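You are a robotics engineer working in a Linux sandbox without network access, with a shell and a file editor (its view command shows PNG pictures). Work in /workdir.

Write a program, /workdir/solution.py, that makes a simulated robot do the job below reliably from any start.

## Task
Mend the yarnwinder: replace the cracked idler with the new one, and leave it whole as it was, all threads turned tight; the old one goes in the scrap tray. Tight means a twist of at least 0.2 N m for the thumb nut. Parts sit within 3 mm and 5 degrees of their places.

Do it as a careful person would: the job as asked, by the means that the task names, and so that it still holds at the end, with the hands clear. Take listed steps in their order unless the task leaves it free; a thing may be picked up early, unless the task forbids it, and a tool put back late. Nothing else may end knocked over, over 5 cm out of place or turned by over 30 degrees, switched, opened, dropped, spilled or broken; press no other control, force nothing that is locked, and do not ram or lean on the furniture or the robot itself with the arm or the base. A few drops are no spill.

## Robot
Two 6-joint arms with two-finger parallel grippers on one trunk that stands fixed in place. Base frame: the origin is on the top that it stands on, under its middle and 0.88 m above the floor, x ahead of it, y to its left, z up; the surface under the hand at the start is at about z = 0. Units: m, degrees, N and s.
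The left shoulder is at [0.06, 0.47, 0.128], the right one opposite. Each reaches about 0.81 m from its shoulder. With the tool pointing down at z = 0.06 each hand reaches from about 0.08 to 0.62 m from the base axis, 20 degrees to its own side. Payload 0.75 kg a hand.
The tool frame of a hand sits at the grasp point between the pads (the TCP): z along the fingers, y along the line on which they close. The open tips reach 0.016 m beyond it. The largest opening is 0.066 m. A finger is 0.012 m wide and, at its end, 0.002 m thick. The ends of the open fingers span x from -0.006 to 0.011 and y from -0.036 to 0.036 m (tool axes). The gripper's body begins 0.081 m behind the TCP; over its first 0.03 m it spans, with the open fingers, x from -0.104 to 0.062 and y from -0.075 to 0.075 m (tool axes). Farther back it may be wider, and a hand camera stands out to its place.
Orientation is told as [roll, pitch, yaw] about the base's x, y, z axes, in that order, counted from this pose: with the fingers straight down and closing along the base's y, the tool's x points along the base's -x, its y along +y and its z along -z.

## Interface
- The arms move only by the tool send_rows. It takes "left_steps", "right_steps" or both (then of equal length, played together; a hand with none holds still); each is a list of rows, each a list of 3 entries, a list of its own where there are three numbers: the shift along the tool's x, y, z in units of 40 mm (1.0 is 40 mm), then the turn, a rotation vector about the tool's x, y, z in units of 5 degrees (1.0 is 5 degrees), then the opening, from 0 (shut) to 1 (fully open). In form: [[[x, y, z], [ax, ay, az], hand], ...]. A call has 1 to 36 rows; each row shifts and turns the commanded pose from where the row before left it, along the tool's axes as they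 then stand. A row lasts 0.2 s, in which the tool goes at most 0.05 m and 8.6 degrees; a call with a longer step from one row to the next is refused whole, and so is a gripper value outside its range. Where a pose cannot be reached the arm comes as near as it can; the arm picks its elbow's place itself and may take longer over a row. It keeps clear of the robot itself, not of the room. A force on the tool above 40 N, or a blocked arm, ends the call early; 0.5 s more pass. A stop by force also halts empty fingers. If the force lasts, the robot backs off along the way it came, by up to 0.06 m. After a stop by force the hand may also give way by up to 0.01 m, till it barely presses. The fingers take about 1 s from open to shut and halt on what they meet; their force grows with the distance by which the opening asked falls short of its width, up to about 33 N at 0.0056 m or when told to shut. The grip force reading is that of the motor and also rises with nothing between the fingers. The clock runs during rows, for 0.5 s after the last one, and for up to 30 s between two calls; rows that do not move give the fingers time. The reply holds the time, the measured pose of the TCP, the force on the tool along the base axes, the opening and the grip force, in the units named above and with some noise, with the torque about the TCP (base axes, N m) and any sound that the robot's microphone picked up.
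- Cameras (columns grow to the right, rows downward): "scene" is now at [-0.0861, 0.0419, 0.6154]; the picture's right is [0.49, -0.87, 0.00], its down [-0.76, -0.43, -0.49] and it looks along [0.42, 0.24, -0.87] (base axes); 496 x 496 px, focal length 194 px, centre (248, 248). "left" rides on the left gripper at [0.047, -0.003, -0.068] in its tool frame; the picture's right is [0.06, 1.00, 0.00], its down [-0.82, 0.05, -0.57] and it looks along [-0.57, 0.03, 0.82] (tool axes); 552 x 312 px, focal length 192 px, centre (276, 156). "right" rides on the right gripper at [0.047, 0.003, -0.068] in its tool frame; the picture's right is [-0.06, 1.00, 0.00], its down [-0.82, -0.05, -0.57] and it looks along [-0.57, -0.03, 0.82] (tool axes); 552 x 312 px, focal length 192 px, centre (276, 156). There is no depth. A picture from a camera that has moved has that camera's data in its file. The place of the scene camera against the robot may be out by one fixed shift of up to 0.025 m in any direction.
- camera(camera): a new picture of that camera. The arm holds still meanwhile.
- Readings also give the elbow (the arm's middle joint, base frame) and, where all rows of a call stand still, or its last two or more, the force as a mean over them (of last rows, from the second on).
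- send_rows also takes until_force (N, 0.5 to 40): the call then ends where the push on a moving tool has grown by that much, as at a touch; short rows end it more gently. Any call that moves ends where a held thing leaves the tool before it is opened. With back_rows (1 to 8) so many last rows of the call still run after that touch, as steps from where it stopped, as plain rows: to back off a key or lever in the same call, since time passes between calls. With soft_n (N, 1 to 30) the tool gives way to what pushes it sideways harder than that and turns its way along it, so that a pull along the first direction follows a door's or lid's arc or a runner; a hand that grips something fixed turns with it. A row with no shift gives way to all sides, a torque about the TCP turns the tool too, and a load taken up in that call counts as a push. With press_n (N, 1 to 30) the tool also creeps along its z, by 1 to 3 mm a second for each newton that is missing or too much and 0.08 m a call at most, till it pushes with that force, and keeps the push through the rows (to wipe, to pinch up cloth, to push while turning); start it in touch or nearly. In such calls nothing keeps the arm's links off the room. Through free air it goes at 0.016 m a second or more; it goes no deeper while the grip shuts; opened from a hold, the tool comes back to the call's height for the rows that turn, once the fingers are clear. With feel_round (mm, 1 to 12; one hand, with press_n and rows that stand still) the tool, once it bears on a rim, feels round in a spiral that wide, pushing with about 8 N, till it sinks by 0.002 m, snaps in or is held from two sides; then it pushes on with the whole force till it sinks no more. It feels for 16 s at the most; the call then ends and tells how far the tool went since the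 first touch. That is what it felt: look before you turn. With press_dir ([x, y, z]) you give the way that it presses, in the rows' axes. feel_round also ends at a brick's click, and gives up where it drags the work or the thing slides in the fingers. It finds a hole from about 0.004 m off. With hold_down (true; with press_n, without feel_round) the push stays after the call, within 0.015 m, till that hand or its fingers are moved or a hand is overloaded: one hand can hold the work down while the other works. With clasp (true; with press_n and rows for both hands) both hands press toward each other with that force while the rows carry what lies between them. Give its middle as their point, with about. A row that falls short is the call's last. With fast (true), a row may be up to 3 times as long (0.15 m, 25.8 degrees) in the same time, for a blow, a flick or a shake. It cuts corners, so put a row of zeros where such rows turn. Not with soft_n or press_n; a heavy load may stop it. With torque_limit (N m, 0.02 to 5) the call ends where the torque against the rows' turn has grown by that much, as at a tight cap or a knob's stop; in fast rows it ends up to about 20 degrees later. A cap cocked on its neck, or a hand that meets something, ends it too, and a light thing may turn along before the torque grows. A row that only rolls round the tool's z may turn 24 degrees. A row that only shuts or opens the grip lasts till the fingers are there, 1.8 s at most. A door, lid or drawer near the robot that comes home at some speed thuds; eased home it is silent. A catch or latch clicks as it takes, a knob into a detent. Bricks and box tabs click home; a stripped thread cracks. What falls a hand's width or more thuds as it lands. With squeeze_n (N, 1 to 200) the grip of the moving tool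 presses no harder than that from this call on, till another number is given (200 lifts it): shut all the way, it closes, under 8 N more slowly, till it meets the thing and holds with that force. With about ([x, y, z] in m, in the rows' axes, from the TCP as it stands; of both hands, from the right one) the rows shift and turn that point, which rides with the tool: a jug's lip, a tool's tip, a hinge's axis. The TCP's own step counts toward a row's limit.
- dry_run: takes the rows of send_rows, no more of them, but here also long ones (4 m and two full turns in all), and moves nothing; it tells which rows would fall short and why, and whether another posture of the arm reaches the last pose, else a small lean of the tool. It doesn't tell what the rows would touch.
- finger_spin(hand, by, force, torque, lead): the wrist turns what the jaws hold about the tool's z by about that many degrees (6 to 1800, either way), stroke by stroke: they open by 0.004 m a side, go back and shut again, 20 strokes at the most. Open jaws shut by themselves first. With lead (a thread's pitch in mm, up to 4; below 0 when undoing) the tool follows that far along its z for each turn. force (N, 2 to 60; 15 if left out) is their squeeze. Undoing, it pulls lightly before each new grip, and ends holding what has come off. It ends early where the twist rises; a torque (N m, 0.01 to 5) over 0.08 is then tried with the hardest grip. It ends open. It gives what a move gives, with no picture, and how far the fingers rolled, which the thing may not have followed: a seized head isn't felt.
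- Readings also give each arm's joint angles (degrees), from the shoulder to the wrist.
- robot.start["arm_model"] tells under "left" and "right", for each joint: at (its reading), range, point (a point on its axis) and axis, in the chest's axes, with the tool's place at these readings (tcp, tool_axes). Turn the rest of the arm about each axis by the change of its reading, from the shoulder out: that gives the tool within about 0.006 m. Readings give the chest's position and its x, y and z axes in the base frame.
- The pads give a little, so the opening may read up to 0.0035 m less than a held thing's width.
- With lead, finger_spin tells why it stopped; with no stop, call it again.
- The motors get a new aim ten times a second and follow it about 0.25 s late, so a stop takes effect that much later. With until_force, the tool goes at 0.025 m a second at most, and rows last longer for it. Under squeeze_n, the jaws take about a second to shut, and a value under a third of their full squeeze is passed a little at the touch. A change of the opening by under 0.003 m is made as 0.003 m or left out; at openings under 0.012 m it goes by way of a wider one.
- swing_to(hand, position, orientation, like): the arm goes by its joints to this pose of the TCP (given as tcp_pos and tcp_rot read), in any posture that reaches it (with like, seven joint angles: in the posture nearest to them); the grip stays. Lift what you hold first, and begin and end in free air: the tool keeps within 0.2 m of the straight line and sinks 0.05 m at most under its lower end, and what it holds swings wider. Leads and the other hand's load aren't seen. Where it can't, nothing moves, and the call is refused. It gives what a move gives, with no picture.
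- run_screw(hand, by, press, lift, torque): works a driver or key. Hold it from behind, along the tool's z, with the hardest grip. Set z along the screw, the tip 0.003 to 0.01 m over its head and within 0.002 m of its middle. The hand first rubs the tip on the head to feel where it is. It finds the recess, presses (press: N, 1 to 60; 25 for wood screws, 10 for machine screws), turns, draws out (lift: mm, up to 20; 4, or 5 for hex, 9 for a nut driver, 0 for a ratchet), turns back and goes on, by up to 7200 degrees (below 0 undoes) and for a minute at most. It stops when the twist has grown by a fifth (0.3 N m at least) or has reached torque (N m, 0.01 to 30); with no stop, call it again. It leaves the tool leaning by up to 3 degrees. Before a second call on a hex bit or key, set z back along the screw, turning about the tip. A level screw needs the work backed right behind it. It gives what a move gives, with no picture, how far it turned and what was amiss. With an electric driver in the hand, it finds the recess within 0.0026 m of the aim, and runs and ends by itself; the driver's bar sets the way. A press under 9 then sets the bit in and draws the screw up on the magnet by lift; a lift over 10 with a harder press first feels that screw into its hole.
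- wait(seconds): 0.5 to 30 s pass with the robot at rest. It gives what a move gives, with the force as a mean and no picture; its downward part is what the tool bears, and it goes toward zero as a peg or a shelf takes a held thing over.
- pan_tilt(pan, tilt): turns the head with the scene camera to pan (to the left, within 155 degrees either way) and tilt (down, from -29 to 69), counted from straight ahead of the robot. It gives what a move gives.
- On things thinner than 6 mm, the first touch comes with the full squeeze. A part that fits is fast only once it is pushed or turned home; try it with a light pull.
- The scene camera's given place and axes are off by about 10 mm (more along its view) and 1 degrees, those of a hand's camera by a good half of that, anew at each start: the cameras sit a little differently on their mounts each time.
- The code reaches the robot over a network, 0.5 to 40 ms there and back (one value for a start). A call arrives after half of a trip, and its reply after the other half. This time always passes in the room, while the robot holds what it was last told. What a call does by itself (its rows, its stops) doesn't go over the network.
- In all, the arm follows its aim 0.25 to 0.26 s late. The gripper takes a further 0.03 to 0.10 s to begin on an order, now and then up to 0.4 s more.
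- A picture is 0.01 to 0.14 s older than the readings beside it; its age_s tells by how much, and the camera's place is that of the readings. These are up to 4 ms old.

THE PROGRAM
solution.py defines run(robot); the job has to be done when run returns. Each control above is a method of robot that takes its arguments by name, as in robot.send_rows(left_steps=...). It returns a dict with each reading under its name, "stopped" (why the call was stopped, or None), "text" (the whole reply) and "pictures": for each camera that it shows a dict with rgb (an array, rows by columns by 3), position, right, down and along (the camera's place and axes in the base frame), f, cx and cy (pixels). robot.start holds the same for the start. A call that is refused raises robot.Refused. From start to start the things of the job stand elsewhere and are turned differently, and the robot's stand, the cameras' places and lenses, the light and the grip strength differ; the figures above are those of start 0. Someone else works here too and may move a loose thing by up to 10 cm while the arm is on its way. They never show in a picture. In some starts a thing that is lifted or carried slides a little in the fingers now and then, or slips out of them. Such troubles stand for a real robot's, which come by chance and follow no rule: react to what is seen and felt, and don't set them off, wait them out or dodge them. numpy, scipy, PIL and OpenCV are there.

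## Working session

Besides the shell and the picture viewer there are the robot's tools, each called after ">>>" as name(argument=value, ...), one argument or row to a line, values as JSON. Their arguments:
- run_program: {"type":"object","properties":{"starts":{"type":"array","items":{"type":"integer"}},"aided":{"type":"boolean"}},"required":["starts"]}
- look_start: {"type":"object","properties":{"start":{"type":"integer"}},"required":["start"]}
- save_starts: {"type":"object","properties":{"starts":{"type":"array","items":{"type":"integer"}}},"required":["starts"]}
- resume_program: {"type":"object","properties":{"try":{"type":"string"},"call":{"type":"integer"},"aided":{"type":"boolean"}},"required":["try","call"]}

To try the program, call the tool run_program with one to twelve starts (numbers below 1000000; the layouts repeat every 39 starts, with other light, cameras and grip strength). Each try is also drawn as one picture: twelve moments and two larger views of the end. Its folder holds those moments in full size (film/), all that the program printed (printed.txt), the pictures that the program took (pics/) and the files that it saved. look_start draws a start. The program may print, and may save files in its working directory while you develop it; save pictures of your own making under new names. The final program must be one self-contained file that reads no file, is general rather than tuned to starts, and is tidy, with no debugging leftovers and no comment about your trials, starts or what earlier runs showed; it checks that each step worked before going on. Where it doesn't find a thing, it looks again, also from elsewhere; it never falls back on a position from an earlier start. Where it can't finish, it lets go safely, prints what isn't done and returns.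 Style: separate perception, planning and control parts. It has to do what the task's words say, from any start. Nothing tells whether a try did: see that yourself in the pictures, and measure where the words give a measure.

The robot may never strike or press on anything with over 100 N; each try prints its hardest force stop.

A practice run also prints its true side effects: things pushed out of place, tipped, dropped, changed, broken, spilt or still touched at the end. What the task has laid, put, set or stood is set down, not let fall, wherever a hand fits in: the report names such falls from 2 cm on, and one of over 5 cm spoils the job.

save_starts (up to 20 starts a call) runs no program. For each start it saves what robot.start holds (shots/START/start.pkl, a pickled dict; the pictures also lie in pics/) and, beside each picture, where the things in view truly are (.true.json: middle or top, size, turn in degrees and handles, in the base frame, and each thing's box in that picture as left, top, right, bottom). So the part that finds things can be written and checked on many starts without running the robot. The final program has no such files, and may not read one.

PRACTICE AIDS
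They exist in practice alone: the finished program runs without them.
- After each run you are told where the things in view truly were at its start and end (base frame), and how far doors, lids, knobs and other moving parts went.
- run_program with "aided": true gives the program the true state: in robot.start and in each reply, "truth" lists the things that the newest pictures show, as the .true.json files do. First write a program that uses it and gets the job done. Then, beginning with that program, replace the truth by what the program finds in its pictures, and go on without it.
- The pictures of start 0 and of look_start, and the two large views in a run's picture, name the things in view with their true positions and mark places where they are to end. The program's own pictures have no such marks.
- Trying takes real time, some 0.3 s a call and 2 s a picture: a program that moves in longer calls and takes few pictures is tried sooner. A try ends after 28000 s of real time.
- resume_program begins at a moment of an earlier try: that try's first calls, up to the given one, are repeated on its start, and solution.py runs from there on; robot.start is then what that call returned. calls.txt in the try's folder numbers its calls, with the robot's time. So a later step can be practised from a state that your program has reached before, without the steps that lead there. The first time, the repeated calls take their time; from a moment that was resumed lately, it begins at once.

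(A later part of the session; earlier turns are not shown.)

```bash
cd /workdir && cat src/c_pictures.py src/d_world.py
```

```text
# ======================================================================================================
# Perception: pictures
# ======================================================================================================

GAMMA = 2.2


def shade(rgb):
    """Two hue numbers and a brightness, each in units of its usual scatter on one paint."""
    log = np.log(np.asarray(rgb, np.float32) + 25)
    return np.stack([(log[..., 0] - log[..., 1]) / 0.17, (log[..., 2] - log[..., 1]) / 0.09, log.mean(-1) / 0.35], -1)


SHADES = shade(list(PAINTS.values()))
SCATTERS = np.array([SCATTER.get(name, (1, 1, 1)) for name in PAINTS])


def misfit(shades, paints):
    return (((shades - SHADES[paints]) / SCATTERS[paints]) ** 2).sum(-1) / 2


def bare(shades):
    """Where the shades are those of the table top."""
    return (np.abs(shades - SHADES[PAINT["table"]]) < (1.6, 2.2, 1.5)).all(-1)


class Picture:
    """A picture, with its colours balanced on the table top."""

    def __init__(self, shot, camera):
        self.camera, self.focal = camera, shot["f"]
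        self.centre = np.array([shot["cx"], shot["cy"]]) - 0.5
        rgb = shot["rgb"].astype(np.float32)
        self.size = np.array(rgb.shape[1::-1])
        table = bare(shade(rgb))
        if table.mean() > 0.02:
            rgb *= (PAINTS["table"] / np.median(rgb[table], axis=0)).astype(np.float32)
        self.light, self.shades = (rgb / 255) ** GAMMA, shade(rgb)      # shades are NaN where the hand hides the view

    def pixels(self, points):
        return self.focal * points[..., :2] / np.maximum(points[..., 2:], 1) + self.centre

    def rays(self, pixels):
        return np.c_[(pixels - self.centre) / self.focal, np.ones(len(pixels))]

    def shows(self, pixels, border=0):
        return ((pixels >= border) & (pixels <= self.size - 1 - border)).all(-1)

    def shades_at(self, pixels):
        columns, rows = np.moveaxis(np.clip(pixels.round().astype(int), 0, self.size - 1), -1, 0)
        return self.shades[rows, columns]

    def match(self, points, paints):
        """Scores each row of points by how well the picture has their paints; rare paints count for more."""
        if len(paints) > 300:
            points, paints = points[:, ::2], paints[::2]
        pixels = self.pixels(carried(inverse(self.camera.pose), points))
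        scores = np.exp(-misfit(self.shades_at(pixels), paints))
        weights = 1 / np.sqrt(np.bincount(paints)[paints])
        return np.where(self.shows(pixels) & ~np.isnan(scores), scores, 0.2) @ weights / weights.sum()

    def find_edges(self, pixels, normals, paints, reach):
        """Seeks along each normal the border between the two paints: how far off it is, and how sure."""
        steps = np.arange(-np.ceil(reach.max()) - 3, np.ceil(reach.max()) + 3.1, 0.5)
        lines, across = pixels[:, None] + steps[:, None] * normals[:, None], normals[:, None, ::-1] * (1, -1)
        profile = sum(cv2.remap(self.light, (lines + k * across).astype(np.float32), None, cv2.INTER_LINEAR,
                                borderMode=cv2.BORDER_REPLICATE) for k in (-1, 0, 1)) / 3
        near, far, steps = profile[:, 1:-9], profile[:, 9:-1], steps[5:-5]
        change = np.linalg.norm(far - near, axis=-1, keepdims=True) + 1e-6
        slopes = profile[:, 4:] - profile[:, :-4]
        before, here, after = [(slopes[:, k:k + len(steps)] * (far - near) / change).sum(-1) for k in (2, 3, 4)]

        near, far = 255 * near ** (1 / GAMMA), 255 * far ** (1 / GAMMA)
        contrast = np.maximum(np.linalg.norm(far - near, axis=-1) * here / change[..., 0], 0)
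        near, far = shade(near), shade(far)
        match = 1 / (1 + misfit(near, paints[:, :1])) / (1 + misfit(far, paints[:, 1:]))
        expected = (SHADES[paints[:, 1]] - SHADES[paints[:, 0]])[:, None]
        sense = ((far - near) * expected).sum(-1) / (
            np.linalg.norm(far - near, axis=-1) * np.linalg.norm(expected, axis=-1) + 1e-9)
        score = contrast / (contrast + 15) * match * sense * np.exp(-0.5 * (steps / reach[:, None]) ** 2)
        score *= (here >= before) & (here > after) & (sense > 0.3) & (np.abs(steps) <= reach[:, None] + 0.5)

        best = np.arange(len(pixels)), score.argmax(1)
        offset = steps[best[1]] + 0.25 * (before - after)[best] / np.minimum((before + after - 2 * here)[best], -1e-6)
        weight = (score[best] > 0.04) * np.minimum(1, 4 * match[best]) / (1 + (20 / (contrast[best] + 1e-6)) ** 2)
        return np.where(weight > 0, offset, 0), weight


def cast(bodies, rays):
    """Depth, paint and body index (-1: none) where each ray first meets the (pose, solids) bodies."""
    depth, paint, index = np.full(len(rays), np.inf), np.full(len(rays), PAINT["table"]), np.full(len(rays), -1)
    directions = rays / np.linalg.norm(rays, axis=1, keepdims=True)
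    for number, (pose, solids) in enumerate(bodies):
        eye = inverse(pose)[:3, 3]
        for solid in solids:
            middle = solid.corners.mean(0)
            radius, middle = np.linalg.norm(solid.corners - middle, axis=1).max(), carried(pose, middle)
            near = np.flatnonzero(middle @ middle - (directions @ middle) ** 2 < radius ** 2)
            if len(near):
                hits, paints = solid.hit(eye, rays[near] @ pose[:3, :3])
                first = hits < depth[near]
                depth[near[first]], paint[near[first]], index[near[first]] = hits[first], paints[first], number
    return depth, paint, index


def visible_edges(picture, bodies, sought):
    """Edge points of the sought bodies that show clearly: body index, point, normal, paint on either side,
    and the roughness in pixels."""
    index, samples = [], []
    for number in sought:
        pose, solids = bodies[number]
        spacing = np.clip(np.linalg.norm(pose[:3, 3]) / 60, 1.5, 5)
        for solid in solids:
            local = solid.edges(inverse(pose)[:3, 3], spacing)
            samples.append(np.c_[carried(pose, local[:, :3]), local[:, 3:] @ pose[:3, :3].T, np.full(len(local), solid.rough)])
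            index += [number] * len(local)
    samples = np.vstack(samples)
    inside = (samples[:, 2] > 15) & picture.shows(picture.pixels(samples[:, :3]), 4)
    index, points, tangents = np.array(index)[inside], samples[inside, :3], samples[inside, 3:6]
    rough = samples[inside, 6] * picture.focal / points[:, 2]
    normals = (tangents[:, :2] * points[:, 2:] - points[:, :2] * tangents[:, 2:])[:, ::-1] * (-1, 1)
    normals /= np.linalg.norm(normals, axis=1, keepdims=True) + 1e-12
    probes = np.vstack([picture.pixels(points) + side * normals for side in (0, -0.7, 0.7, -2.5, 2.5)])
    depth, paint, _ = [part.reshape(5, -1) for part in cast(bodies, picture.rays(probes))]
    clear = (depth[0] > points[:, 2] - 2) & (paint[1] != paint[2]) & (paint[1:3] == paint[3:5]).all(0)
    clear &= (paint[1:3] != PAINT["any"]).all(0)
    return index[clear], points[clear], normals[clear], paint[1:3].T[clear], rough[clear]


# ======================================================================================================
# Perception: where everything is
# ======================================================================================================

def spread(xy=0.0, z=0.0, tilt=0.0, yaw=0.0):
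    """Standard deviations of a pose, from mm and degrees."""
    return np.array([xy, xy, z, *np.radians([tilt, tilt, yaw])])


class Thing:
    """A rigid part with its pose on a parent, or on the table where it has none."""

    def __init__(self, name, slot):
        self.name, self.slot, self.solids = name, slot, SHAPES.get(name, [])
        self.period, self.grip = PERIODS.get(name, 360), GRIPS.get(name)
        self.parent = self.local = None
        self.edges_found = self.edges_sought = 0        # in the latest fit

    @property
    def known(self):
        return self.local is not None and (self.parent is None or self.parent.known)

    @property
    def pose(self):
        return self.local if self.parent is None else self.parent.pose @ self.local

    def seen_from(self, other):
        return inverse(other.pose) @ self.pose

    def rides_on(self, other):
        return self is other or self.parent is not None and self.parent.rides_on(other)


def share(things):
    """What share of the things' edges the latest fit found."""
    return sum(thing.edges_found for thing in things) / max(12, sum(thing.edges_sought for thing in things))


class World:
    """A Kalman filter over the poses of the things and cameras and the errors of the arm's joints."""

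    def __init__(self, chain, head_pose):
        names = ["hand", "camera", "head", *SHAPES]
        self.things = [Thing(name, slice(6 * k, 6 * k + 6)) for k, name in enumerate(names, 1)]
        (self.hand, self.camera, self.head, self.base, self.cover, self.crank, self.cone, self.nut,
         self.old, self.new, self.tray) = self.things
        self.chain, self.joints, self.width = chain, None, None
        self.bias, self.sag = np.zeros(6), np.zeros(6)      # joint errors; sag adds to them under the works
        self.covariance = np.zeros((6 * len(names) + 6,) * 2)
        self.loosen(self.hand, np.radians([1.5, 1.5, 1.5, 3, 3, 3]))
        self.covariance[:6, :6] = np.diag(np.radians([0.05, 0.4, 0.4, 0.2, 0.4, 0.1]) ** 2)
        self.put(self.camera, self.hand, CAMERA_MOUNT, spread(5, 5, 0.5, 0.5))
        self.put(self.head, None, head_pose, spread(14, 14, 1, 1))

    @property
    def held(self):
        return next((thing for thing in self.things if thing.parent is self.hand and thing is not self.camera), None)

    @property
    def laden(self):
        return self.held is self.cover

    @property
    def joint_error(self):
        return self.bias + self.laden * self.sag

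    def arm_moved(self, joints, width):
        if self.joints is not None:
            moved = np.abs(joints - self.joints)
            self.loosen(self.hand, np.radians(0.15) * np.sqrt(moved + 0.5 * moved[1:5].max()))
        if width != self.width:
            self.hand.solids = finger_shape(width)
        for idler in (self.old, self.new):
            factor = min(1, (width + 1) / 54) if idler is self.held else 1
            idler.solids = [Squashed(solid, factor) for solid in SHAPES[idler.name]]
        self.joints, self.width = joints, width
        self.hand.local = self.chain.pose(joints + self.joint_error)

    def put(self, thing, parent, local, deviations):
        """Starts the estimate of a thing afresh."""
        thing.parent, thing.local = parent, local
        self.covariance[thing.slot] = self.covariance[:, thing.slot] = 0
        self.loosen(thing, deviations)

    def attach(self, thing, parent, deviations):
        self.put(thing, parent, thing.seen_from(parent), deviations)

    def loosen(self, thing, deviations):
        self.covariance[thing.slot, thing.slot] += np.diag(np.square(deviations))

    def parts(self, thing):
        return [other for other in self.things if other.rides_on(thing)]

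    def save(self):
        places = [(thing.parent, thing.local) for thing in self.things]
        return places, self.bias.copy(), self.sag.copy(), self.covariance.copy()

    def restore(self, saved):
        places, self.bias, self.sag, self.covariance = saved
        for thing, place in zip(self.things, places):
            thing.parent, thing.local = place

    def twists(self, thing):
        """How the thing moves with each of the filter's numbers."""
        twists = np.zeros((6, len(self.covariance)))
        while thing not in (None, self.hand):
            rot, pos = thing.pose[:3, :3], thing.pose[:3, 3]
            twists[:, thing.slot] = np.block([[rot, np.cross(pos, rot.T).T], [np.zeros((3, 3)), rot]])
            thing = thing.parent
        if thing is self.hand:
            twists[:, thing.slot] = self.chain.forward(self.joints + self.joint_error)[1]
            twists[:, :6] = self.laden * twists[:, thing.slot]
        return twists

    def shift(self, step):
        self.sag += step[:6]
        self.bias += step[self.hand.slot]
        self.hand.local = self.chain.pose(self.joints + self.joint_error)
        for thing in self.things[1:]:
            if thing.known:
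                thing.local = nudged(thing.local, step[thing.slot])

    def scene(self, camera):
        """The known things, and their (pose, solids) in the camera's frame."""
        things = [thing for thing in self.things if thing.known and thing.solids]
        return things, [(thing.seen_from(camera), thing.solids) for thing in things]

    def depths(self, picture):
        """For each pixel the depth of the nearest known thing, and whether that is the hand or its load."""
        things, bodies = self.scene(picture.camera)
        columns, rows = [np.arange(1, end, 3) for end in picture.size]
        depth, _, index = cast(bodies, picture.rays(grid(columns, rows)))
        own = np.array([thing.rides_on(self.hand) for thing in things] + [False])[index]
        depth, own = [cv2.resize(part.reshape(len(rows), -1).astype(np.float32), tuple(picture.size.tolist()),
                                 interpolation=cv2.INTER_NEAREST) for part in (depth, own)]
        return cv2.erode(depth, np.ones((7, 7))), cv2.dilate(own, np.ones((7, 7))) > 0

    def fit(self, picture, sought, reaches=(12, 8, 5, 3, 2, 2)):
        """Corrects the estimates by the edges of the sought things."""
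        gain = prior = self.covariance
        total = np.zeros(len(prior))
        for thing in sought:
            thing.edges_found = thing.edges_sought = 0
        for most in reaches:
            things, bodies = self.scene(picture.camera)
            index, points, normals, paints, rough = visible_edges(picture, bodies, [things.index(t) for t in sought])
            if not len(index):
                break
            eye = picture.camera.pose
            slope = np.c_[normals, -(normals * points[:, :2]).sum(1) / points[:, 2]] * picture.focal / points[:, 2:]
            slope = slope @ eye[:3, :3].T
            wrenches, jacobian = np.c_[slope, np.cross(carried(eye, points), slope)], np.zeros((len(index), len(prior)))
            for thing in sought:
                own = index == things.index(thing)
                jacobian[own] = wrenches[own] @ (self.twists(thing) - self.twists(picture.camera))
            reach = rough + np.minimum(most, 2 + 3 * np.sqrt(np.maximum((jacobian @ prior * jacobian).sum(1), 0)))
            offsets, sureness = picture.find_edges(picture.pixels(points), normals, paints, reach)
            step = np.zeros(len(prior))
            for turn in range(4):
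                scale = np.hypot(max(0.6, most / (3 + turn)), 2 * rough)
                weights = sureness / (1 + rough ** 2) / (1 + ((offsets - jacobian @ step) / scale) ** 2) ** 2
                information = jacobian.T @ (jacobian * weights[:, None])
                gain = np.linalg.solve(np.eye(len(prior)) + prior @ information, prior)
                step = gain @ (jacobian.T @ (weights * offsets) + information @ total) - total
            self.shift(step)
            total += step
            found = (sureness > 0.2) & (np.abs(offsets - jacobian @ step) < 0.8 + rough)
            for thing in sought:
                own = index == things.index(thing)
                thing.edges_found, thing.edges_sought = found[own].sum(), own.sum()
        self.covariance = (gain + gain.T) / 2

    def appearance(self, picture, thing, pose=None):
        """Points of the thing, its riders and the table around it, as the camera should see them, with their paints.

        Given a pose, the thing is taken to stand there, and nothing else to hide it.
        """
        eye = picture.camera.pose
        things, bodies = self.scene(picture.camera)
        if pose is not None:
            things = [other for other in things if other.rides_on(thing)]
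            bodies = [(inverse(eye) @ pose @ other.seen_from(thing), other.solids) for other in things]
        own = np.array([other.rides_on(thing) for other in things] + [False])
        corners = picture.pixels(np.vstack([carried(place, solid.corners) for (place, solids), mine in zip(bodies, own)
                                            for solid in solids if mine]))
        low, high = np.clip([corners.min(0), corners.max(0)], -picture.size / 2, 1.5 * picture.size)
        step = max(np.sqrt(np.prod(high - low)) / 26, 0.5)
        columns, rows = [np.arange(start - 3 * step, end + 3 * step, step) for start, end in zip(low, high)]
        rays = picture.rays(grid(columns, rows))
        depth, paints, index = cast(bodies, rays)
        rays = rays @ eye[:3, :3].T
        around = cv2.dilate(own[index].reshape(len(rows), -1).astype(np.uint8), np.ones((5, 5))).ravel() > 0
        around &= (index < 0) & (rays[:, 2] < 0) & (pose is None or pose[2, 3] == 0)
        keep = (own[index] | around) & (paints != PAINT["any"])
        depth = np.where(index < 0, -eye[2, 3] / np.minimum(rays[:, 2], -1e-6), depth)
        return eye[:3, 3] + (rays * depth[:, None])[keep], paints[keep]

    def agreement(self, picture, thing):
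        """How well the colours agree, from 0 to 1, with the thing's being where it is thought to be."""
        points, paints = self.appearance(picture, thing)
        inside = picture.shows(picture.pixels(carried(inverse(picture.camera.pose), points)))
        return picture.match(points[None, inside], paints[inside])[0] if inside.sum() > 20 else 0.0

    def scan(self, picture, thing, centre, reach, step, yaws):
        """The best (score, pose) for the thing within reach of centre, at any of these yaws."""
        shifts = grid(*[np.arange(-reach, reach + 1e-6, step)] * 2)
        shifts, best = np.c_[shifts, np.zeros(len(shifts))], (0.0, flat(*centre))
        for yaw in yaws:
            points, paints = self.appearance(picture, thing, flat(*centre, yaw=yaw))
            if len(points) > 20:
                scores = picture.match(points + shifts[:, None], paints)
                if scores.max() > best[0]:
                    best = scores.max(), flat(*(centre + shifts[scores.argmax()]), yaw=yaw)
        return best

    def search(self, picture, thing, centres, yaws, z=0):
        """The likeliest poses for a thing that stands at height z, within 60 mm of any of the centres."""
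        rough = [self.scan(picture, thing, (x, y, z), 60, 4 if len(yaws) == 1 else 7.5, yaws) for x, y in centres]
        rough.sort(key=lambda found: -found[0])
        turns = [0] if len(yaws) == 1 else np.arange(-9, 10, 3)
        fine = [self.scan(picture, thing, pose[:3, 3], 9, 1.5, yaw_of(pose) + np.array(turns)) for _, pose in rough[:4]]
        return [pose for _, pose in sorted(fine, key=lambda found: -found[0])]
```

```bash
cd /workdir && cat src/e_lookout.py src/f_planner.py
```

```text
def plan_view(solids, origin, size, sign):
    """A raster of the solids' tops (sign 1) or undersides (sign -1); infinite where there is none."""
    image = np.full(size[::-1], -np.inf, np.float32)
    for corners in sorted(solids, key=lambda corners: (sign * corners[:, 2]).max()):
        outline = cv2.convexHull(((corners[:, :2] - origin) / Table.STEP).round().astype(np.int32))
        cv2.fillConvexPoly(image, outline, float((sign * corners[:, 2]).max()))
    return sign * image


class Table:
    """A map of how high unknown things on the table can be, from the space that the pictures show to be empty."""

    STEP, ORIGIN, SIZE = 5, np.array([-100, -300]), np.array([160, 210])
    LEVELS = (240, 200, 160, 130, 100, 80, 60, 45, 30, 15, 0)
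    MAST_RADIUS = 28        # the robot's own, at the origin

    def __init__(self):
        self.cells = self.ORIGIN + self.STEP * grid(*map(np.arange, self.SIZE))
        self.heights = np.full(len(self.cells), float(self.LEVELS[0]))

    def note(self, picture, world):
        depths = world.depths(picture)[0]
        clear = np.where(bare(picture.shades), np.inf, np.where(np.isinf(depths), 0, depths + 25))
        clear[np.isnan(picture.shades[..., 0])] = 0
        for z in self.LEVELS:
            points = carried(inverse(picture.camera.pose), np.c_[self.cells, np.full(len(self.cells), z)])
            pixels = picture.pixels(points)
            seen = np.flatnonzero(picture.shows(pixels) & (points[:, 2] > 20))
            columns, rows = pixels[seen].round().astype(int).T
            empty = seen[points[seen, 2] < clear[rows, columns]]
            self.heights[empty] = np.minimum(self.heights[empty], z)
        self.heights[np.isfinite(self.known(world)).ravel()] = 0

    def known(self, world, without=None):
        """The tops of the known things that are not in the hand."""
        solids = [carried(thing.pose, solid.corners) for thing in world.things if thing.known
                  and not thing.rides_on(world.hand) and not thing.rides_on(without) for solid in thing.solids]
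        return plan_view(solids, self.ORIGIN, self.SIZE, 1)

    def height(self, world, place, without):
        """The top of the known things at a place."""
        return self.known(world, without).ravel()[np.linalg.norm(self.cells - place[:2, 3], axis=1) < self.STEP].max(initial=0)

    def block(self, place, radius, height):
        near = np.linalg.norm(self.cells - place[:2, 3], axis=1) < radius
        self.heights[near] = np.maximum(self.heights[near], height)

    def image(self, world, without=None):
        heights = np.where(np.linalg.norm(self.cells, axis=1) < self.MAST_RADIUS, self.LEVELS[0], self.heights)
        heights = heights.reshape(self.SIZE[::-1]).astype(np.float32)
        return np.maximum(cv2.morphologyEx(heights, cv2.MORPH_OPEN, np.ones((3, 3))), self.known(world, without))


class Lookout:
    """Takes the pictures and keeps the world true to them."""

    TILES = grid(np.arange(120, 481, 120), np.arange(-60, 541, 120))
    STANDING, LEANING = spread(8, 0.1, 0.05, 5), spread(8, 8, 15, 5)        # of a thing just found

    def __init__(self, robot, world):
        self.robot, self.world, self.table = robot, world, Table()

    def begin(self):
        """Finds the hand camera's place by the fingers, and makes a first guess at each thing by the scene camera."""
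        world, shots = self.world, self.robot.start["pictures"]
        world.fit(Picture(shots["left"], world.camera), [world.hand], (25, 16, 12, 8, 5, 3, 2, 2))
        world.put(world.cover, world.base, flat(), spread(0.3, 0.1, 0.1, 0.3))
        world.put(world.crank, world.cover, flat(DRIVE_X), spread(0.4, 0.2, 0.5, 10))
        world.put(world.cone, world.cover, flat(SPINDLE_X), spread(0.4, 0.2, 0.5))
        world.put(world.nut, world.base, flat(z=COVER_TOP), spread(0.1, 0.2))
        world.put(world.old, world.base, flat(z=IDLER_SEAT), spread(0.1))
        picture = Picture(shots["scene"], world.head)
        for thing in (world.base, world.tray, world.new):
            world.put(thing, None, flat(), self.STANDING)
            thing.local = world.search(picture, thing, self.TILES, np.arange(0, thing.period, 15))[0]

    def map_from_head(self):
        """Adds the scene camera's first picture to the map, once the winder's true place tells that camera's error."""
        world = self.world
        picture = Picture(self.robot.start["pictures"]["scene"], world.head)
        seen = world.search(picture, world.base, world.base.pose[None, :2, 3], yaw_of(world.base.pose) + np.array([-4, 4]))[0]
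        world.head.local = flat(*(world.base.pose - seen)[:2, 3]) @ world.head.local
        saved = world.save()
        world.fit(picture, world.parts(world.base) + [world.tray, world.new], (4, 3, 2, 2))
        self.table.note(picture, world)
        world.restore(saved)

    def picture(self):
        """A new picture from the hand, in which a held thing is measured at once."""
        world = self.world
        picture = Picture(self.robot.camera(camera="left")["pictures"]["left"], world.camera)
        if world.held:
            self.measure_load(picture)
        picture.shades[world.depths(picture)[1]] = np.nan
        return picture

    def measure_load(self, picture):
        world, held = self.world, self.world.held
        for slack, reaches in ((0.4, (6, 4, 3, 2, 2)), (6, (30, 22, 16, 12, 8, 5, 3, 2, 2))):
            saved = world.save()
            world.loosen(held, spread(slack, slack, slack, slack * (held.period > 1)))
            world.fit(picture, world.parts(held), reaches)
            if share([held]) > 0.6:
                return
            world.restore(saved)

    def confirm(self, picture, thing, slack):
        """Corrects the estimate of a thing, if the picture shows it about where it is thought to be."""
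        world, saved = self.world, self.world.save()
        world.loosen(thing, spread(slack, yaw=slack / 2 * (thing.period > 1)))
        world.fit(picture, world.parts(thing) + [world.hand] * (world.held is None))
        if share(world.parts(thing)) > 0.55 and world.agreement(picture, thing) > 0.33:
            self.table.note(picture, world)
            return True
        world.restore(saved)
        return False

    def find_crank(self):
        """Measures how the crank is turned."""
        world, picture, scores = self.world, self.picture(), {}
        for yaw in range(-180, 180, 10):
            world.crank.local = flat(DRIVE_X, yaw=yaw)
            scores[yaw] = world.agreement(picture, world.crank)
        world.put(world.crank, world.cover, flat(DRIVE_X, yaw=max(scores, key=scores.get)), spread(0.4, 0.5, 0.5, 8))
        if not self.confirm(picture, world.base, 0.5) or share([world.crank]) < 0.5:
            raise Upset("the crank is not seen")

    def find(self, thing, anywhere):
        """Looks for a thing where it was, and then at each other likely place."""
        world, picture = self.world, self.picture()
        if self.confirm(picture, thing, 5):
            return True
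        for guess in self.guesses(picture, thing, anywhere):
            saved = world.save()
            world.put(thing, *guess)
            if self.confirm(picture, thing, 0):
                return True
            world.restore(saved)
        return False

    def guesses(self, picture, thing, anywhere):
        """Where a thing may have got to: nearby, on the stud, on or against other things, or, if so told, anywhere."""
        world, yaws = self.world, np.arange(0, thing.period, 15)
        near = thing.pose[:2, 3] + grid((-55, 55), (-55, 55))
        if len(yaws) > 1:
            yield None, world.search(picture, thing, near, yaw_of(thing.pose) + np.array([-15, 0, 15]))[0], self.STANDING
        poses = world.search(picture, thing, np.vstack([near] + [self.TILES] * anywhere), yaws)[:2]
        yield from ((None, pose, self.STANDING) for pose in poses)
        if thing.name in SEATS:
            if not any(SEATS.get(other.name) == SEATS[thing.name] and other.parent is world.base for other in world.things):
                yield world.base, flat(z=SEATS[thing.name]), spread(0.3, 3, 0.3)
            for floor, z, xs in ((world.cover, COVER_TOP, (-50, 40)), (world.base, BASE_TOP, (-50, 70)),
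                                 (world.tray, TRAY_FLOOR, (0,))):
                centres = carried(floor.pose, [(x, 0, z) for x in xs])
                poses += world.search(picture, thing, centres[:, :2], yaws, centres[0, 2])[:1]
                if self.table.height(world, poses[-1], thing) > centres[0, 2] - 3:
                    yield None, poses[-1], self.STANDING
            yield from ((None, pose, self.LEANING) for pose in poses)


# ======================================================================================================
# Planning
# ======================================================================================================

def gripper_boxes(width):
    """Corners of boxes round the gripper, in the frame of the place under its TCP."""
    half = width / 2
    boxes = [((-20, 20), (-75, 75), 75), ((-65, -30), (-25, 25), 62), ((0, 104), (-40, 40), 95)]
    for side in (-1, 1):
        boxes += [(xs, (side * half, side * (half + thick)), z)
                  for xs, thick, z in (((-10, 10), 9, -17), ((-16, 21), 21, 0), ((-28, 27), 28, 28))]
    return [np.array(list(itertools.product(xs, ys, [z]))) for xs, ys, z in boxes]


class Planner:
    """Chooses places and ways for the hand. A stand is a row of x, y and yaw."""

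    TURN_LIMIT = 125        # of the hand against the arm
    HEADROOM = 14
    ARM, WRIST = 588, 72    # from shoulder to wrist at most; the wrist's height over the shoulder with the TCP at z = 0

    def __init__(self, world, table):
        self.world, self.table, self.shoulder = world, table, world.chain.points[0, :2]

    def bearing(self, xy):
        off = np.asarray(xy) - self.shoulder
        return np.degrees(np.arctan2(off[..., 1], off[..., 0]))

    def turn(self, place):
        return wrapped(yaw_of(place) - self.bearing(place[:2, 3]))

    def span(self, z):
        """How far from the shoulder the hand gets, pointing down at this height."""
        return np.sqrt(self.ARM ** 2 - (z + self.WRIST) ** 2)

    def ceiling(self, xy):
        """How high the hand gets over these points."""
        return np.sqrt(np.maximum(self.ARM ** 2 - ((xy - self.shoulder) ** 2).sum(-1), 0)) - self.WRIST

    def underside(self, width):
        world, solids = self.world, gripper_boxes(width)
        for thing in world.parts(world.held):
            solids += [carried(FINGERS_DOWN @ thing.seen_from(world.hand), solid.corners) for solid in thing.solids]
        image = plan_view(solids, np.array([-150, -150]), (61, 61), -1)
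        rows, columns = np.nonzero(np.isfinite(image))
        return np.c_[Table.STEP * columns - 150, Table.STEP * rows - 150, image[rows, columns]]

    def floors(self, stands, width, margins, without=None):
        """For each margin and stand, the TCP's height at which the hand or its load would come that near a thing."""
        heights, points = self.table.image(self.world, without), self.underside(width)
        spots = (stands[:, :1] + 1j * stands[:, 1:2]
                 + np.exp(1j * np.radians(stands[:, 2:])) * (points[:, 0] + 1j * points[:, 1]))
        cells = ((np.stack([spots.real, spots.imag], -1) - Table.ORIGIN) / Table.STEP).round().astype(int)
        columns, rows = np.moveaxis(np.clip(cells, 0, Table.SIZE - 1), -1, 0)
        discs = [cv2.getStructuringElement(cv2.MORPH_ELLIPSE, (2 * (margin // Table.STEP) + 1,) * 2) for margin in margins]
        return np.array([(cv2.dilate(heights, disc)[rows, columns] - points[:, 2]).max(1) for disc in discs])

    def room(self, stands, z, without=None, width=FULL_OPENING):
        """How far, up to 40 mm, the open hand and its load keep from other things with the TCP at this height."""
        z = max(z, -self.underside(width)[:, 2].min())
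        return 5 * (self.floors(stands, width, range(0, 36, 5), without) <= z + 4).sum(0)

    def route(self, goal):
        """Tool poses that lead to the goal in three legs: up, across and down. A load is kept as low as is safe."""
        start = self.world.hand.pose
        ends = np.array([[*tool[:3, 3], self.turn(place_under(tool))] for tool in (start, goal)])
        if np.linalg.norm(ends[1, :2] - ends[0, :2]) < 8 and abs(ends[1, 3] - ends[0, 3]) < 5:
            return [line_between(start, goal, 12)]
        count = int(max(np.linalg.norm(ends[1, :2] - ends[0, :2]) / 15, abs(ends[1, 3] - ends[0, 3]) / 4)) + 2
        x, y, z, turn = np.linspace(*ends, count).T
        stands = np.c_[x, y, turn + self.bearing(np.c_[x, y])]
        floors = self.floors(stands, self.world.width, [15])[0] + self.HEADROOM
        z = np.maximum(floors, z.min() if self.world.held else max(z.max(), floors.max()))
        z = np.minimum(np.maximum.accumulate(z), np.maximum.accumulate(z[::-1])[::-1])
        z = np.minimum(z, np.maximum(floors, self.ceiling(np.c_[x, y])))
        way = [above(flat(x, y, 0, yaw), height) for (x, y, yaw), height in zip(stands, z)]
        across = [pose for here, there in zip(way, way[1:]) for pose in line_between(here, there, 22)]
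        up, down = line_between(start, way[0], 12), line_between(way[-1], goal, 12)
        legs = [up, across] if len(up) > 1 else [up + across]
        return legs + [down] if len(down) > 1 else legs[:-1] + [legs[-1] + down]

    def stands_at(self, centres):
        """Stands over the centres, with the hand turned every way that the arm allows."""
        turns = np.arange(-105, 106, 15)
        return np.c_[np.repeat(centres, len(turns), 0), (self.bearing(centres)[:, None] + turns).ravel()]

    def swing_needed(self, stands):
        now = self.turn(place_under(self.world.hand.pose))
        return np.abs(wrapped(stands[:, 2] - self.bearing(stands[:, :2])) - now)

    def grasp_yaw(self, thing):
        """The yaw at which the hand has most room round a round thing, with both fingers at one height."""
        stands = self.stands_at(thing.pose[None, :2, 3])
        room = self.room(stands, thing.pose[2, 3] + thing.grip.z, thing, thing.grip.opening * FULL_OPENING)
        slant = np.abs([flat(yaw=yaw)[:3, 1] @ thing.pose[:3, 2] for yaw in stands[:, 2]])
        return stands[np.argmax(room + 20 * (room > 0) - 60 * slant - self.swing_needed(stands) / 20), 2]

    def free_spot(self):
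        """A place on the bare table for the held thing, handy to the winder but clear of its tall parts."""
        world, centres = self.world, grid(np.arange(100, 421, 15), np.arange(-100, 451, 15))
        x, y, _ = carried(inverse(world.base.pose), np.c_[centres, np.zeros(len(centres))]).T
        reach = np.linalg.norm(centres - self.shoulder, axis=1)
        fit = (np.hypot(np.maximum(np.abs(x) - 120, 0), y) > 115) & (reach > 200) & (reach < 520)
        stands = self.stands_at(centres[fit & (np.linalg.norm(centres, axis=1) > 160)])
        room = self.room(stands, 0)
        if room.max() < 15:
            raise Failed("there is no free spot on the table")
        way = np.linalg.norm(stands[:, :2] - world.hand.pose[:2, 3], axis=1)
        x, y, yaw = stands[np.argmax(room - way / 15 - self.swing_needed(stands) / 20)]
        return flat(x, y, 0, yaw)

    def stance(self):
        """How the works can stand on the tray, in its frame: the drive shaft in a corner, both wheels on the rim."""
        world = self.world
        options = [flat(yaw=half) @ flat(-36, -23.5 * side, -1.5, 20.5 * side) @ flat(-DRIVE_X)
                   for half in (0, 180) for side in (-1, 1)]
        options = [option for option in options if abs(self.turn(world.tray.pose @ option)) < self.TURN_LIMIT]
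        tools = [world.tray.pose @ option @ inverse(world.cover.local) for option in options]
        stands = np.array([[*tool[:2, 3], yaw_of(place_under(tool))] for tool in tools])
        tall = [carried(world.tray.pose @ option, [(DRIVE_X - 50, 0, 0), (DRIVE_X, 0, 0), (SPINDLE_X, 0, 0)])
                for option in options]
        apart = np.linalg.norm(np.array(tall) - world.new.pose[:3, 3], axis=-1).min(1)
        return options[np.argmax(self.room(stands, tools[0][2, 3], world.tray) + np.minimum(apart, 130) / 3
                                 - self.swing_needed(stands) / 20)]

    def view(self, tool):
        """The tool pose moved clear of all things, within reach, and aside where the held works would hide the view."""
        sides = [tool @ flat(y=side * self.world.laden * (40 + tool[2, 3] / 2)) for side in (-1, 1)]
        tool = min(sides, key=lambda pose: np.linalg.norm((pose - self.world.hand.pose)[:2, 3])
                   + 5 * max(np.linalg.norm(pose[:2, 3] - self.shoulder), 500))
        stand = np.array([[*tool[:2, 3], yaw_of(place_under(tool))]])
        z = max(tool[2, 3], self.floors(stand, self.world.width, [15])[0, 0] + self.HEADROOM)
        off = tool[:2, 3] - self.shoulder
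        return frame(tool[:3, :3], (*(self.shoulder + off * min(1, self.span(z) / np.linalg.norm(off))), z))

    def lookouts(self, thing):
        """High tool poses from which to seek a thing: first round where it was, then over the rest of the table."""
        x, y = np.clip(thing.pose[:2, 3], (150, -20), (360, 400))
        centres = [(x, y, 0), (x, y, 70), (x, y, -70), (200, 120, -30), (250, 330, 0), (250, 330, -80)]
        return [above(flat(x, y, 0, self.bearing((x, y)) + turn), 240, -50) for x, y, turn in centres]
```

```bash
cd /workdir && cat src/g_arm.py src/h_job.py
```

```text
# ======================================================================================================
# Control: the arm
# ======================================================================================================

def pose_read(reply, side):
    rot = Rotation.from_euler("xyz", reply[side + "_tcp_rot"], degrees=True).as_matrix()
    return frame(rot, 1000 * np.array(reply[side + "_tcp_pos"])) @ FINGERS_DOWN


def camera_pose(shot):
    rot = Rotation.from_matrix(np.transpose([shot["right"], shot["down"], shot["along"]])).as_matrix()
    return frame(rot, 1000 * np.array(shot["position"]))


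class Arm:
    """The left arm. Its soft joints trail their aim, by friction either way, by the load and by a learnt droop."""

    FRICTION = np.radians([0.13, 0.95, 0.55, 0.12, 0.25, 0.1])
    STIFFNESS = 137e3       # N mm / rad

    def __init__(self, robot, world):
        self.robot, self.world, self.chain = robot, world, world.chain
        self.droop, self.opening, self.load = np.zeros(6), 1.0, 0.0
        self.read(robot.start)
        self.aim = self.chain.pose(self.joints)

    @property
    def pose(self):
        return self.world.hand.pose

    @property
    def lag(self):
        return self.chain.solve(self.aim, self.joints) - self.joints

    @property
    def bereft(self):
        return self.world.held is not None and self.width < self.world.held.grip.width - 10

    def read(self, reply):
        self.joints = self.chain.solve(pose_read(reply, "left"), np.radians(reply["left_joint angles"])[Chain.JOINTS])
        self.width, self.twist = 1000 * reply["left_width"], reply["left_torque"][2]
        self.world.arm_moved(self.joints, self.width)
        trouble = reply["stopped"] or "out of reach" in reply["text"] and "a pose was out of reach"
        if trouble:
            self.aim = self.chain.pose(self.joints + (0 if reply["stopped"] else self.give(self.joints)))
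        if self.bereft:
            raise Upset(f"the {self.world.held.name} slipped out of the fingers")
        if trouble:
            raise Upset("the arm was stopped: " + trouble)

    def joints_for(self, goal, near):
        return self.chain.solve(goal, near + self.world.joint_error) - self.world.joint_error

    def give(self, joints):
        """How far the joints rest from their aim, friction aside."""
        tool, twists = self.chain.forward(joints)
        return self.droop + self.load / self.STIFFNESS * twists.T @ (0, 0, 1, tool[1, 3], -tool[0, 3], 0)

    def send(self, aims, openings=None):
        """Plays commanded poses, one a row."""
        rows = list(zip(aims, openings or [self.opening] * len(aims)))
        for first in range(0, len(rows), 36):
            steps = []
            for aim, self.opening in rows[first:first + 36]:
                step, self.aim = step_between(self.aim, aim), aim
                steps.append([(step[:3] / 40).tolist(), (np.degrees(step[3:]) / 5).tolist(), float(self.opening)])
            self.read(self.robot.send_rows(left_steps=steps))

    def swing(self, goal):
        joints = self.joints_for(goal, self.joints)
        self.aim = self.chain.pose(joints + self.give(joints))
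        self.read(self.robot.swing_to(
            hand="left", position=(self.aim[:3, 3] / 1000).tolist(), like=np.insert(np.degrees(joints), 2, 0).tolist(),
            orientation=Rotation.from_matrix((self.aim @ FINGERS_DOWN)[:3, :3]).as_euler("xyz", degrees=True).tolist()))

    def follow(self, poses, free=True):
        """Leads the tool through the poses, aiming each joint past its place by its friction."""
        joints, sense, run, aims = self.joints, np.zeros(6), np.zeros(6), []
        for pose in poses:
            change = self.joints_for(pose, joints) - joints
            turning = np.where(np.abs(change) > np.radians(0.05) / len(poses), np.sign(change), sense)
            joints, sense, run = joints + change, turning, np.where(turning == sense, run, 0) + np.abs(change)
            aim = self.chain.pose(joints + self.give(joints) + sense * self.FRICTION)
            aims += line_between(aims[-1] if aims else self.aim, aim, 45, 8)
        self.send(aims)
        if free:
            surplus = self.lag - self.give(self.joints) - sense * self.FRICTION
            self.droop += (run > np.radians(0.25)) * np.clip(surplus, -0.008, 0.008) * (0.1, 0.4, 0.3, 0.1, 0.1, 0.1)

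    def move(self, goal, pace=15, free=True):
        self.follow(line_between(self.pose, goal, pace), free)

    def miss(self, goal):
        return step_between(goal, self.pose)

    def settle(self, goal, within=0.7):
        for _ in range(5):
            miss = self.miss(goal)
            if np.linalg.norm(miss[:2]) < within and abs(miss[2]) < 1.5 and np.abs(miss[3:]).max() < np.radians(0.6):
                break
            self.move(goal)

    def relax(self):
        """Takes back the push on whatever the tool touches."""
        self.send(line_between(self.aim, self.chain.pose(self.joints + self.give(self.joints)), 45, 8))

    def grip(self, opening):
        self.send([self.aim] * 4, [opening] * 4)

    def roll(self, centre, angles, openings=None):
        """Turns the wrist alone, to each of the angles from the aim centre; positive is clockwise from above."""
        self.send([centre @ flat(yaw=angle) for angle in angles], openings)


# ======================================================================================================
# Control: the job
# ======================================================================================================

class Hands:
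    """Finding, taking and placing things."""

    def __init__(self, robot):
        start = robot.start
        chain = Chain(start["arm_model"]["left"], start["chest position"])
        self.robot, self.world = robot, World(chain, camera_pose(start["pictures"]["scene"]))
        self.arm, self.lookout = Arm(robot, self.world), Lookout(robot, self.world)
        self.planner, self.astray = Planner(self.world, self.lookout.table), None

    def travel(self, goal):
        for leg in self.planner.route(goal):
            self.arm.follow(leg)

    def rise(self, by):
        self.arm.move(flat(z=by) @ self.arm.pose, 8, free=False)

    def locate(self, thing, view):
        """Finds a thing from this view, or else from higher up and from elsewhere."""
        for number, view in enumerate([view] + self.planner.lookouts(thing)):
            self.travel(self.planner.view(view))
            if self.lookout.find(thing, anywhere=number > 0):
                return
        raise Failed(f"the {thing.name} was not found")

    def look(self, thing, slack=0.5):
        if not self.lookout.confirm(self.lookout.picture(), thing, slack):
            raise Upset(f"the {thing.name} is not where it was")

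    def look_past(self, thing):
        """Looks at a thing under the held works, which the wrist turns aside for that."""
        centre = self.arm.aim
        for start, end in ((0, 35), (35, -35), (-35, 0)):
            self.arm.roll(centre, np.linspace(start, end, abs(end - start) // 5 + 1))
            if end:
                self.look(thing, 1)

    def grasp(self, thing, lift=0):
        return above(thing.pose, thing.grip.z + lift, thing.grip.x)

    def face(self, thing):
        """Turns a round thing's frame the way the hand is to take it."""
        if thing.period == 1 and thing.parent is None:
            thing.local = thing.local @ flat(yaw=self.planner.grasp_yaw(thing) - yaw_of(thing.local))

    def reach(self, thing):
        """Brings the open fingers round a thing."""
        arm, whole = self.arm, self.world.base if thing.rides_on(self.world.base) else thing
        self.face(thing)
        self.locate(whole, self.grasp(thing, 100))
        self.face(thing)
        arm.grip(thing.grip.opening)
        self.travel(self.grasp(thing, 25))
        self.look(whole, 2)
        arm.settle(self.grasp(thing, 22), 1.2)
        arm.move(self.grasp(thing), 6)
        self.centre(thing, whole)

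    def centre(self, thing, whole):
        self.look(whole)
        self.arm.settle(self.grasp(thing))
        self.arm.relax()

    def lift(self, thing):
        """Shuts the fingers on a thing and lifts it a little."""
        arm, world = self.arm, self.world
        arm.grip(0)
        if abs(arm.width - thing.grip.width) > 5:
            arm.grip(thing.grip.opening)
            self.lose(thing)
            raise Upset(f"the fingers missed the {thing.name}")
        parent, local, start = thing.parent, thing.local, arm.pose
        world.attach(thing, world.hand, spread(1.5, 0.7, 1, thing.period > 1))
        arm.load = thing.grip.weight
        arm.move(flat(z=11) @ start, 3, free=False)
        if thing is world.cover:
            for part in (world.crank, world.cone):
                world.loosen(part, spread(0.5, 1.5, 2))
        picture = self.lookout.picture()
        slid = thing.local[2, 3] - thing.grip.z
        if slid > 6 or parent is world.base and not self.lookout.confirm(picture, world.base, 0.5):
            arm.move(flat(z=max(slid, 0)) @ start, 3, free=False)
            self.release(parent, local, spread(0.3 if parent else 5, 1), thing.grip.opening)
            raise Upset(f"the {thing.name} did not come away")

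    def holding(self, place):
        """The tool pose that puts the held thing there."""
        return place @ inverse(self.world.held.local)

    def release(self, parent, local, deviations, opening=1):
        thing, self.arm.load = self.world.held, 0
        self.arm.relax()
        self.world.put(thing, parent, local, deviations)
        self.arm.grip(opening)

    def lower(self, place):
        """Lowers the held thing onto a place till it is borne. Gives its height over the place."""
        for depth in (3, 7, 11):
            self.arm.move(self.holding(place @ flat(z=-depth)), 2, free=False)
            height = self.world.held.pose[2, 3] - place[2, 3]
            if height > 2 - depth:
                break
        return height

    def set_down(self, place, parent=None, opening=1):
        """Stands the held thing on the place, which is given on the parent, and lets go."""
        thing, surface = self.world.held, place if parent is None else parent.pose @ place
        self.arm.move(self.holding(surface @ flat(z=5)), 5)
        height = self.lower(surface)
        if height > 7:
            self.lookout.table.block(surface, 40, surface[2, 3] + height)
            raise Upset(f"something is under the {thing.name}")
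        self.release(parent, place, spread(5, 0.1, 0.05), opening)
        self.rise(25)
        self.look(parent or thing, 2)
        if share([thing]) < 0.4:
            self.lose(thing)
            raise Upset(f"the {thing.name} is not where it was put")

    def lay_aside(self):
        spot = self.planner.free_spot()
        self.travel(self.holding(spot @ flat(z=20)))
        self.lookout.picture()
        self.set_down(spot)

    def lose(self, thing):
        self.astray, self.arm.load = thing, 0
        self.world.put(thing, None, levelled(thing.pose), Lookout.LEANING if thing is self.world.cover else Lookout.STANDING)

    def recover(self):
        """After an upset: draws the hand back, and seeks a thing that has got away."""
        arm = self.arm
        if arm.bereft:
            self.lose(self.world.held)
            arm.grip(1)
        self.rise(np.clip(180 - arm.pose[2, 3], 1, 30))
        if self.astray:
            self.locate(self.astray, above(place_under(arm.pose), 160, -45))
            self.astray = None


class Job(Hands):
    """The steps of the repair. Each goes on from the state that it finds, so that it can be begun anew."""

    ATTEMPTS = 6
    STROKE = 20             # degrees each way; the fingers must miss the cone
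    FIRM, TIGHT = 0.35, 0.45        # N m as read, of which the wrist's own friction is up to 0.15

    def survey(self):
        world, arm = self.world, self.arm
        if not world.base.known:
            self.lookout.begin()
        if np.linalg.norm(pose_read(self.robot.start, "right")[:2, 3] - world.base.pose[:2, 3]) < 400:
            self.robot.swing_to(hand="right", position=[0.3, -0.42, 0.33], orientation=[0, 0, 0])
        view = self.planner.view(above(world.base.pose, 265, -60))
        arm.swing(view)
        self.locate(world.base, view)
        for x, z, yaw in ((-40, 220, 40), (-40, 220, -40), (-110, 170, 0)):
            arm.move(self.planner.view(above(world.base.pose, z, x, yaw=yaw)), 25)
            self.look(world.base)
        self.crank_yaw = yaw_of(world.crank.seen_from(world.base))
        for thing, turn in ((world.tray, -25), (world.new, 25)):
            xy = thing.pose[:2, 3]
            self.locate(thing, above(flat(*xy, 0, self.planner.bearing(xy) + turn), 180, -30))
        self.lookout.map_from_head()

    def take(self, thing):
        if self.world.held is not thing:
            self.reach(thing)
            if thing is self.world.nut and thing.parent is self.world.base:
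                self.undo_nut()
            self.lift(thing)

    # ---- the nut

    @property
    def nut_gap(self):
        return self.world.nut.local[2, 3] - COVER_TOP

    def strokes(self, sense, count):
        """Turns the nut, in with sense 1 and out with -1, and measures it again."""
        arm, centre, opening = self.arm, self.arm.aim, self.world.nut.grip.opening
        stroke = sense * self.STROKE * np.array([-1, 0, 1, 1, 1, 0, -1])
        arm.roll(centre, stroke[:1])
        arm.roll(centre, np.tile(stroke, count), ([0] * 4 + [opening] * 3) * count)
        self.measure_nut(centre)

    def measure_nut(self, centre):
        self.arm.roll(centre, [0])
        self.world.loosen(self.world.nut, spread(z=1.5))
        self.centre(self.world.nut, self.world.base)

    def undo_nut(self):
        for _ in range(12):
            last = self.nut_gap > THREAD_TOP - COVER_TOP - 0.8
            self.strokes(-1, 20 if last else 10)
            if last:
                return
        raise Failed("the nut does not come off")

    def tighten_nut(self):
        """Turns the nut in till it is tight, or till it is firm and the fingers slide on it again and again."""
        centre, twists = self.arm.aim, []
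        while max(twists, default=0) < self.TIGHT and sum(twist > self.FIRM for twist in twists) < 3:
            if len(twists) > 24:
                raise Upset("the nut does not get tight")
            twists.append(self.wring(centre))
        self.measure_nut(centre)
        if self.nut_gap > 1.6:
            raise Upset("the nut binds before it is down")
        print(f"The nut is tight at a reading of {max(twists):.2f} N m.")

    def wring(self, centre):
        """One stroke in small steps, which ends where the nut is tight. Gives the greatest twist."""
        arm, angle, twist = self.arm, -self.STROKE, 0
        arm.roll(centre, [0, angle])
        arm.grip(0)
        while angle < self.STROKE and twist < self.TIGHT:
            angle = min(self.STROKE, angle + (10 if twist < 0.25 else 3))
            arm.roll(centre, [angle] * 3)
            twist = max(twist, arm.twist)
        arm.roll(centre, [angle - 1.5])
        arm.grip(self.world.nut.grip.opening)
        return twist

    # ---- fitting parts

    def insert(self, seat, catches):
        """Puts the held thing on the stud, down to the seat. catches are the heights over it where it may stick."""
        arm, world, thing = self.arm, self.world, self.world.held

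        def over(lift, x=0, y=0, yaw=0):
            return self.holding(world.base.pose @ flat(x, y, seat + lift, yaw))

        def passes(catch):
            wiggles = [[over(catch - 6, size * np.cos(phase), size * np.sin(phase), world.laden * 2 * size * np.sin(2 * phase))
                        for phase in np.arange(12) * np.pi / 6] + [over(catch - 6)] for size in (0.8, 1.5, 2.2)]
            for way in [line_between(arm.pose, over(catch - 6), 2)] + wiggles:
                arm.follow(way, free=False)
                if thing.seen_from(world.base)[2, 3] - seat < catch - 2.5:
                    return True
            return False

        self.locate(world.base, over(max(55, catches[0] + 40)))
        for _ in range(4):
            self.travel(over(catches[0] + 30))
            if not world.laden:
                self.look(world.base)
            arm.move(over(catches[0] + 8), 6)
            (self.look_past if world.laden else self.look)(world.base)
            arm.settle(over(catches[0] + 3), 0.45)
            if all(passes(catch) for catch in catches):
                break
        else:
            raise Upset(f"the {thing.name} does not go on")
        arm.move(over(-2), 3, free=False)
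        self.release(world.base, flat(z=seat), spread(0.3, 3, 0.3, 0.3 * (thing.period > 1)), thing.grip.opening)
        self.look(world.base)
        if share([thing]) < 0.5:
            self.lose(thing)
        if self.astray or abs(thing.local[2, 3] - seat) > 1.5:
            raise Upset(f"the {thing.name} is not home")

    # ---- the steps

    def remove_nut(self):
        self.take(self.world.nut)
        self.lay_aside()

    def park_works(self):
        arm, world = self.arm, self.world
        self.take(world.cover)
        self.locate(world.tray, self.holding(world.tray.pose @ self.planner.stance() @ flat(15, 0, 45)))
        stance = self.planner.stance()

        def over(lift, x=0):
            return self.holding(world.tray.pose @ stance @ flat(x, 0, lift))

        self.locate(world.tray, over(40, 15))
        self.travel(over(38))
        arm.settle(over(30), 1)
        if abs(self.lower(world.tray.pose @ stance)) > 4.5:
            raise Upset("the works do not come to stand on the tray")
        self.release(None, world.tray.pose @ stance, spread(3, 2, 2, 2))
        for part in (world.crank, world.cone):
            world.loosen(part, spread(1, 1.5, 4))
        self.rise(25)
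        self.look(world.cover)

    def remove_old_idler(self):
        self.take(self.world.old)
        self.lay_aside()

    def fit_new_idler(self):
        self.take(self.world.new)
        self.insert(IDLER_SEAT, (STUD_TOP - IDLER_SEAT, STUD_SHOULDER - IDLER_SEAT))

    def refit_works(self):
        self.take(self.world.cover)
        self.insert(0, (STUD_TOP - COVER_FOOT, BASE_TOP - SHAFT_FOOT, STUD_SHOULDER - COVER_FOOT))

    def set_crank(self):
        arm, world, crank = self.arm, self.world, self.world.crank
        for _ in range(5):
            self.locate(world.base, above(world.base.pose, 170, -110))
            self.lookout.find_crank()
            off = wrapped(yaw_of(crank.seen_from(world.base)) - self.crank_yaw)
            if abs(off) < 2:
                return
            self.reach(crank)
            centre = arm.aim
            arm.grip(0)
            arm.roll(centre, np.linspace(0, off, int(abs(off) / 4) + 2))
            arm.grip(crank.grip.opening)
            crank.local = crank.local @ flat(yaw=-off)
        raise Upset("the crank does not stay as it was")

    def refit_nut(self):
        nut = self.world.nut
        if nut.parent is self.world.base:
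            self.reach(nut)
        else:
            self.take(nut)
            self.insert(THREAD_TOP, (STUD_TOP - THREAD_TOP,))
            self.centre(nut, self.world.base)
        for _ in range(12):
            if self.nut_gap < 1.3:
                return self.tighten_nut()
            self.strokes(1, int(np.clip((self.nut_gap - 0.9) * 7, 1, 10)))
        raise Upset("the nut does not take the thread")

    def scrap_old_idler(self):
        world = self.world
        if (np.abs(world.old.seen_from(world.tray)[:3, 3]) < (22, 9, TRAY_FLOOR + 3)).all():
            return
        self.take(world.old)
        places = [flat(z=TRAY_FLOOR, yaw=yaw) for yaw in (90, -90)]
        place = min(places, key=lambda place: abs(self.planner.turn(world.tray.pose @ place)))
        self.locate(world.tray, self.holding(world.tray.pose @ place @ flat(z=70)))
        self.travel(self.holding(world.tray.pose @ place @ flat(z=36)))
        self.look(world.tray, 2)
        self.set_down(place, world.tray, 0.9)

    def persist(self, step):
        for attempt in range(self.ATTEMPTS):
            try:
                if attempt:
                    self.recover()
                return step()
            except Upset as trouble:
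                print(f"Beginning anew, because {trouble}.")
        raise Failed("it went wrong again and again")

    def let_go(self):
        """Sets down what the hand holds, in its proper way if that works, and draws the hand clear."""
        for way in (self.park_works if self.world.laden else self.lay_aside, self.lower_here):
            if self.world.held and not self.arm.bereft:
                with contextlib.suppress(Failed, self.robot.Refused):
                    way()
        with contextlib.suppress(Failed, self.robot.Refused):
            self.rise(max(220 - self.arm.pose[2, 3], 1))

    def lower_here(self):
        arm = self.arm
        while arm.pose[2, 3] > 15:
            goal = flat(z=-8) @ arm.pose
            arm.move(goal, 4, free=False)
            if arm.miss(goal)[2] < -5:
                break
        self.release(None, self.world.held.pose, Lookout.STANDING)

    def steps(self):
        return [self.survey, self.remove_nut, self.park_works, self.remove_old_idler, self.fit_new_idler,
                self.refit_works, self.set_crank, self.refit_nut, self.scrap_old_idler, self.set_crank]


def run(robot):
    job = Job(robot)
    steps = job.steps()
    try:
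        while steps:
            job.persist(steps[0])
            steps.pop(0)
        print("The yarnwinder is mended.")
    except (Failed, robot.Refused) as trouble:
        print(f"Stopped, because {trouble}. Not done:", ", ".join(step.__name__.replace("_", " ") for step in steps))
    job.let_go()
```

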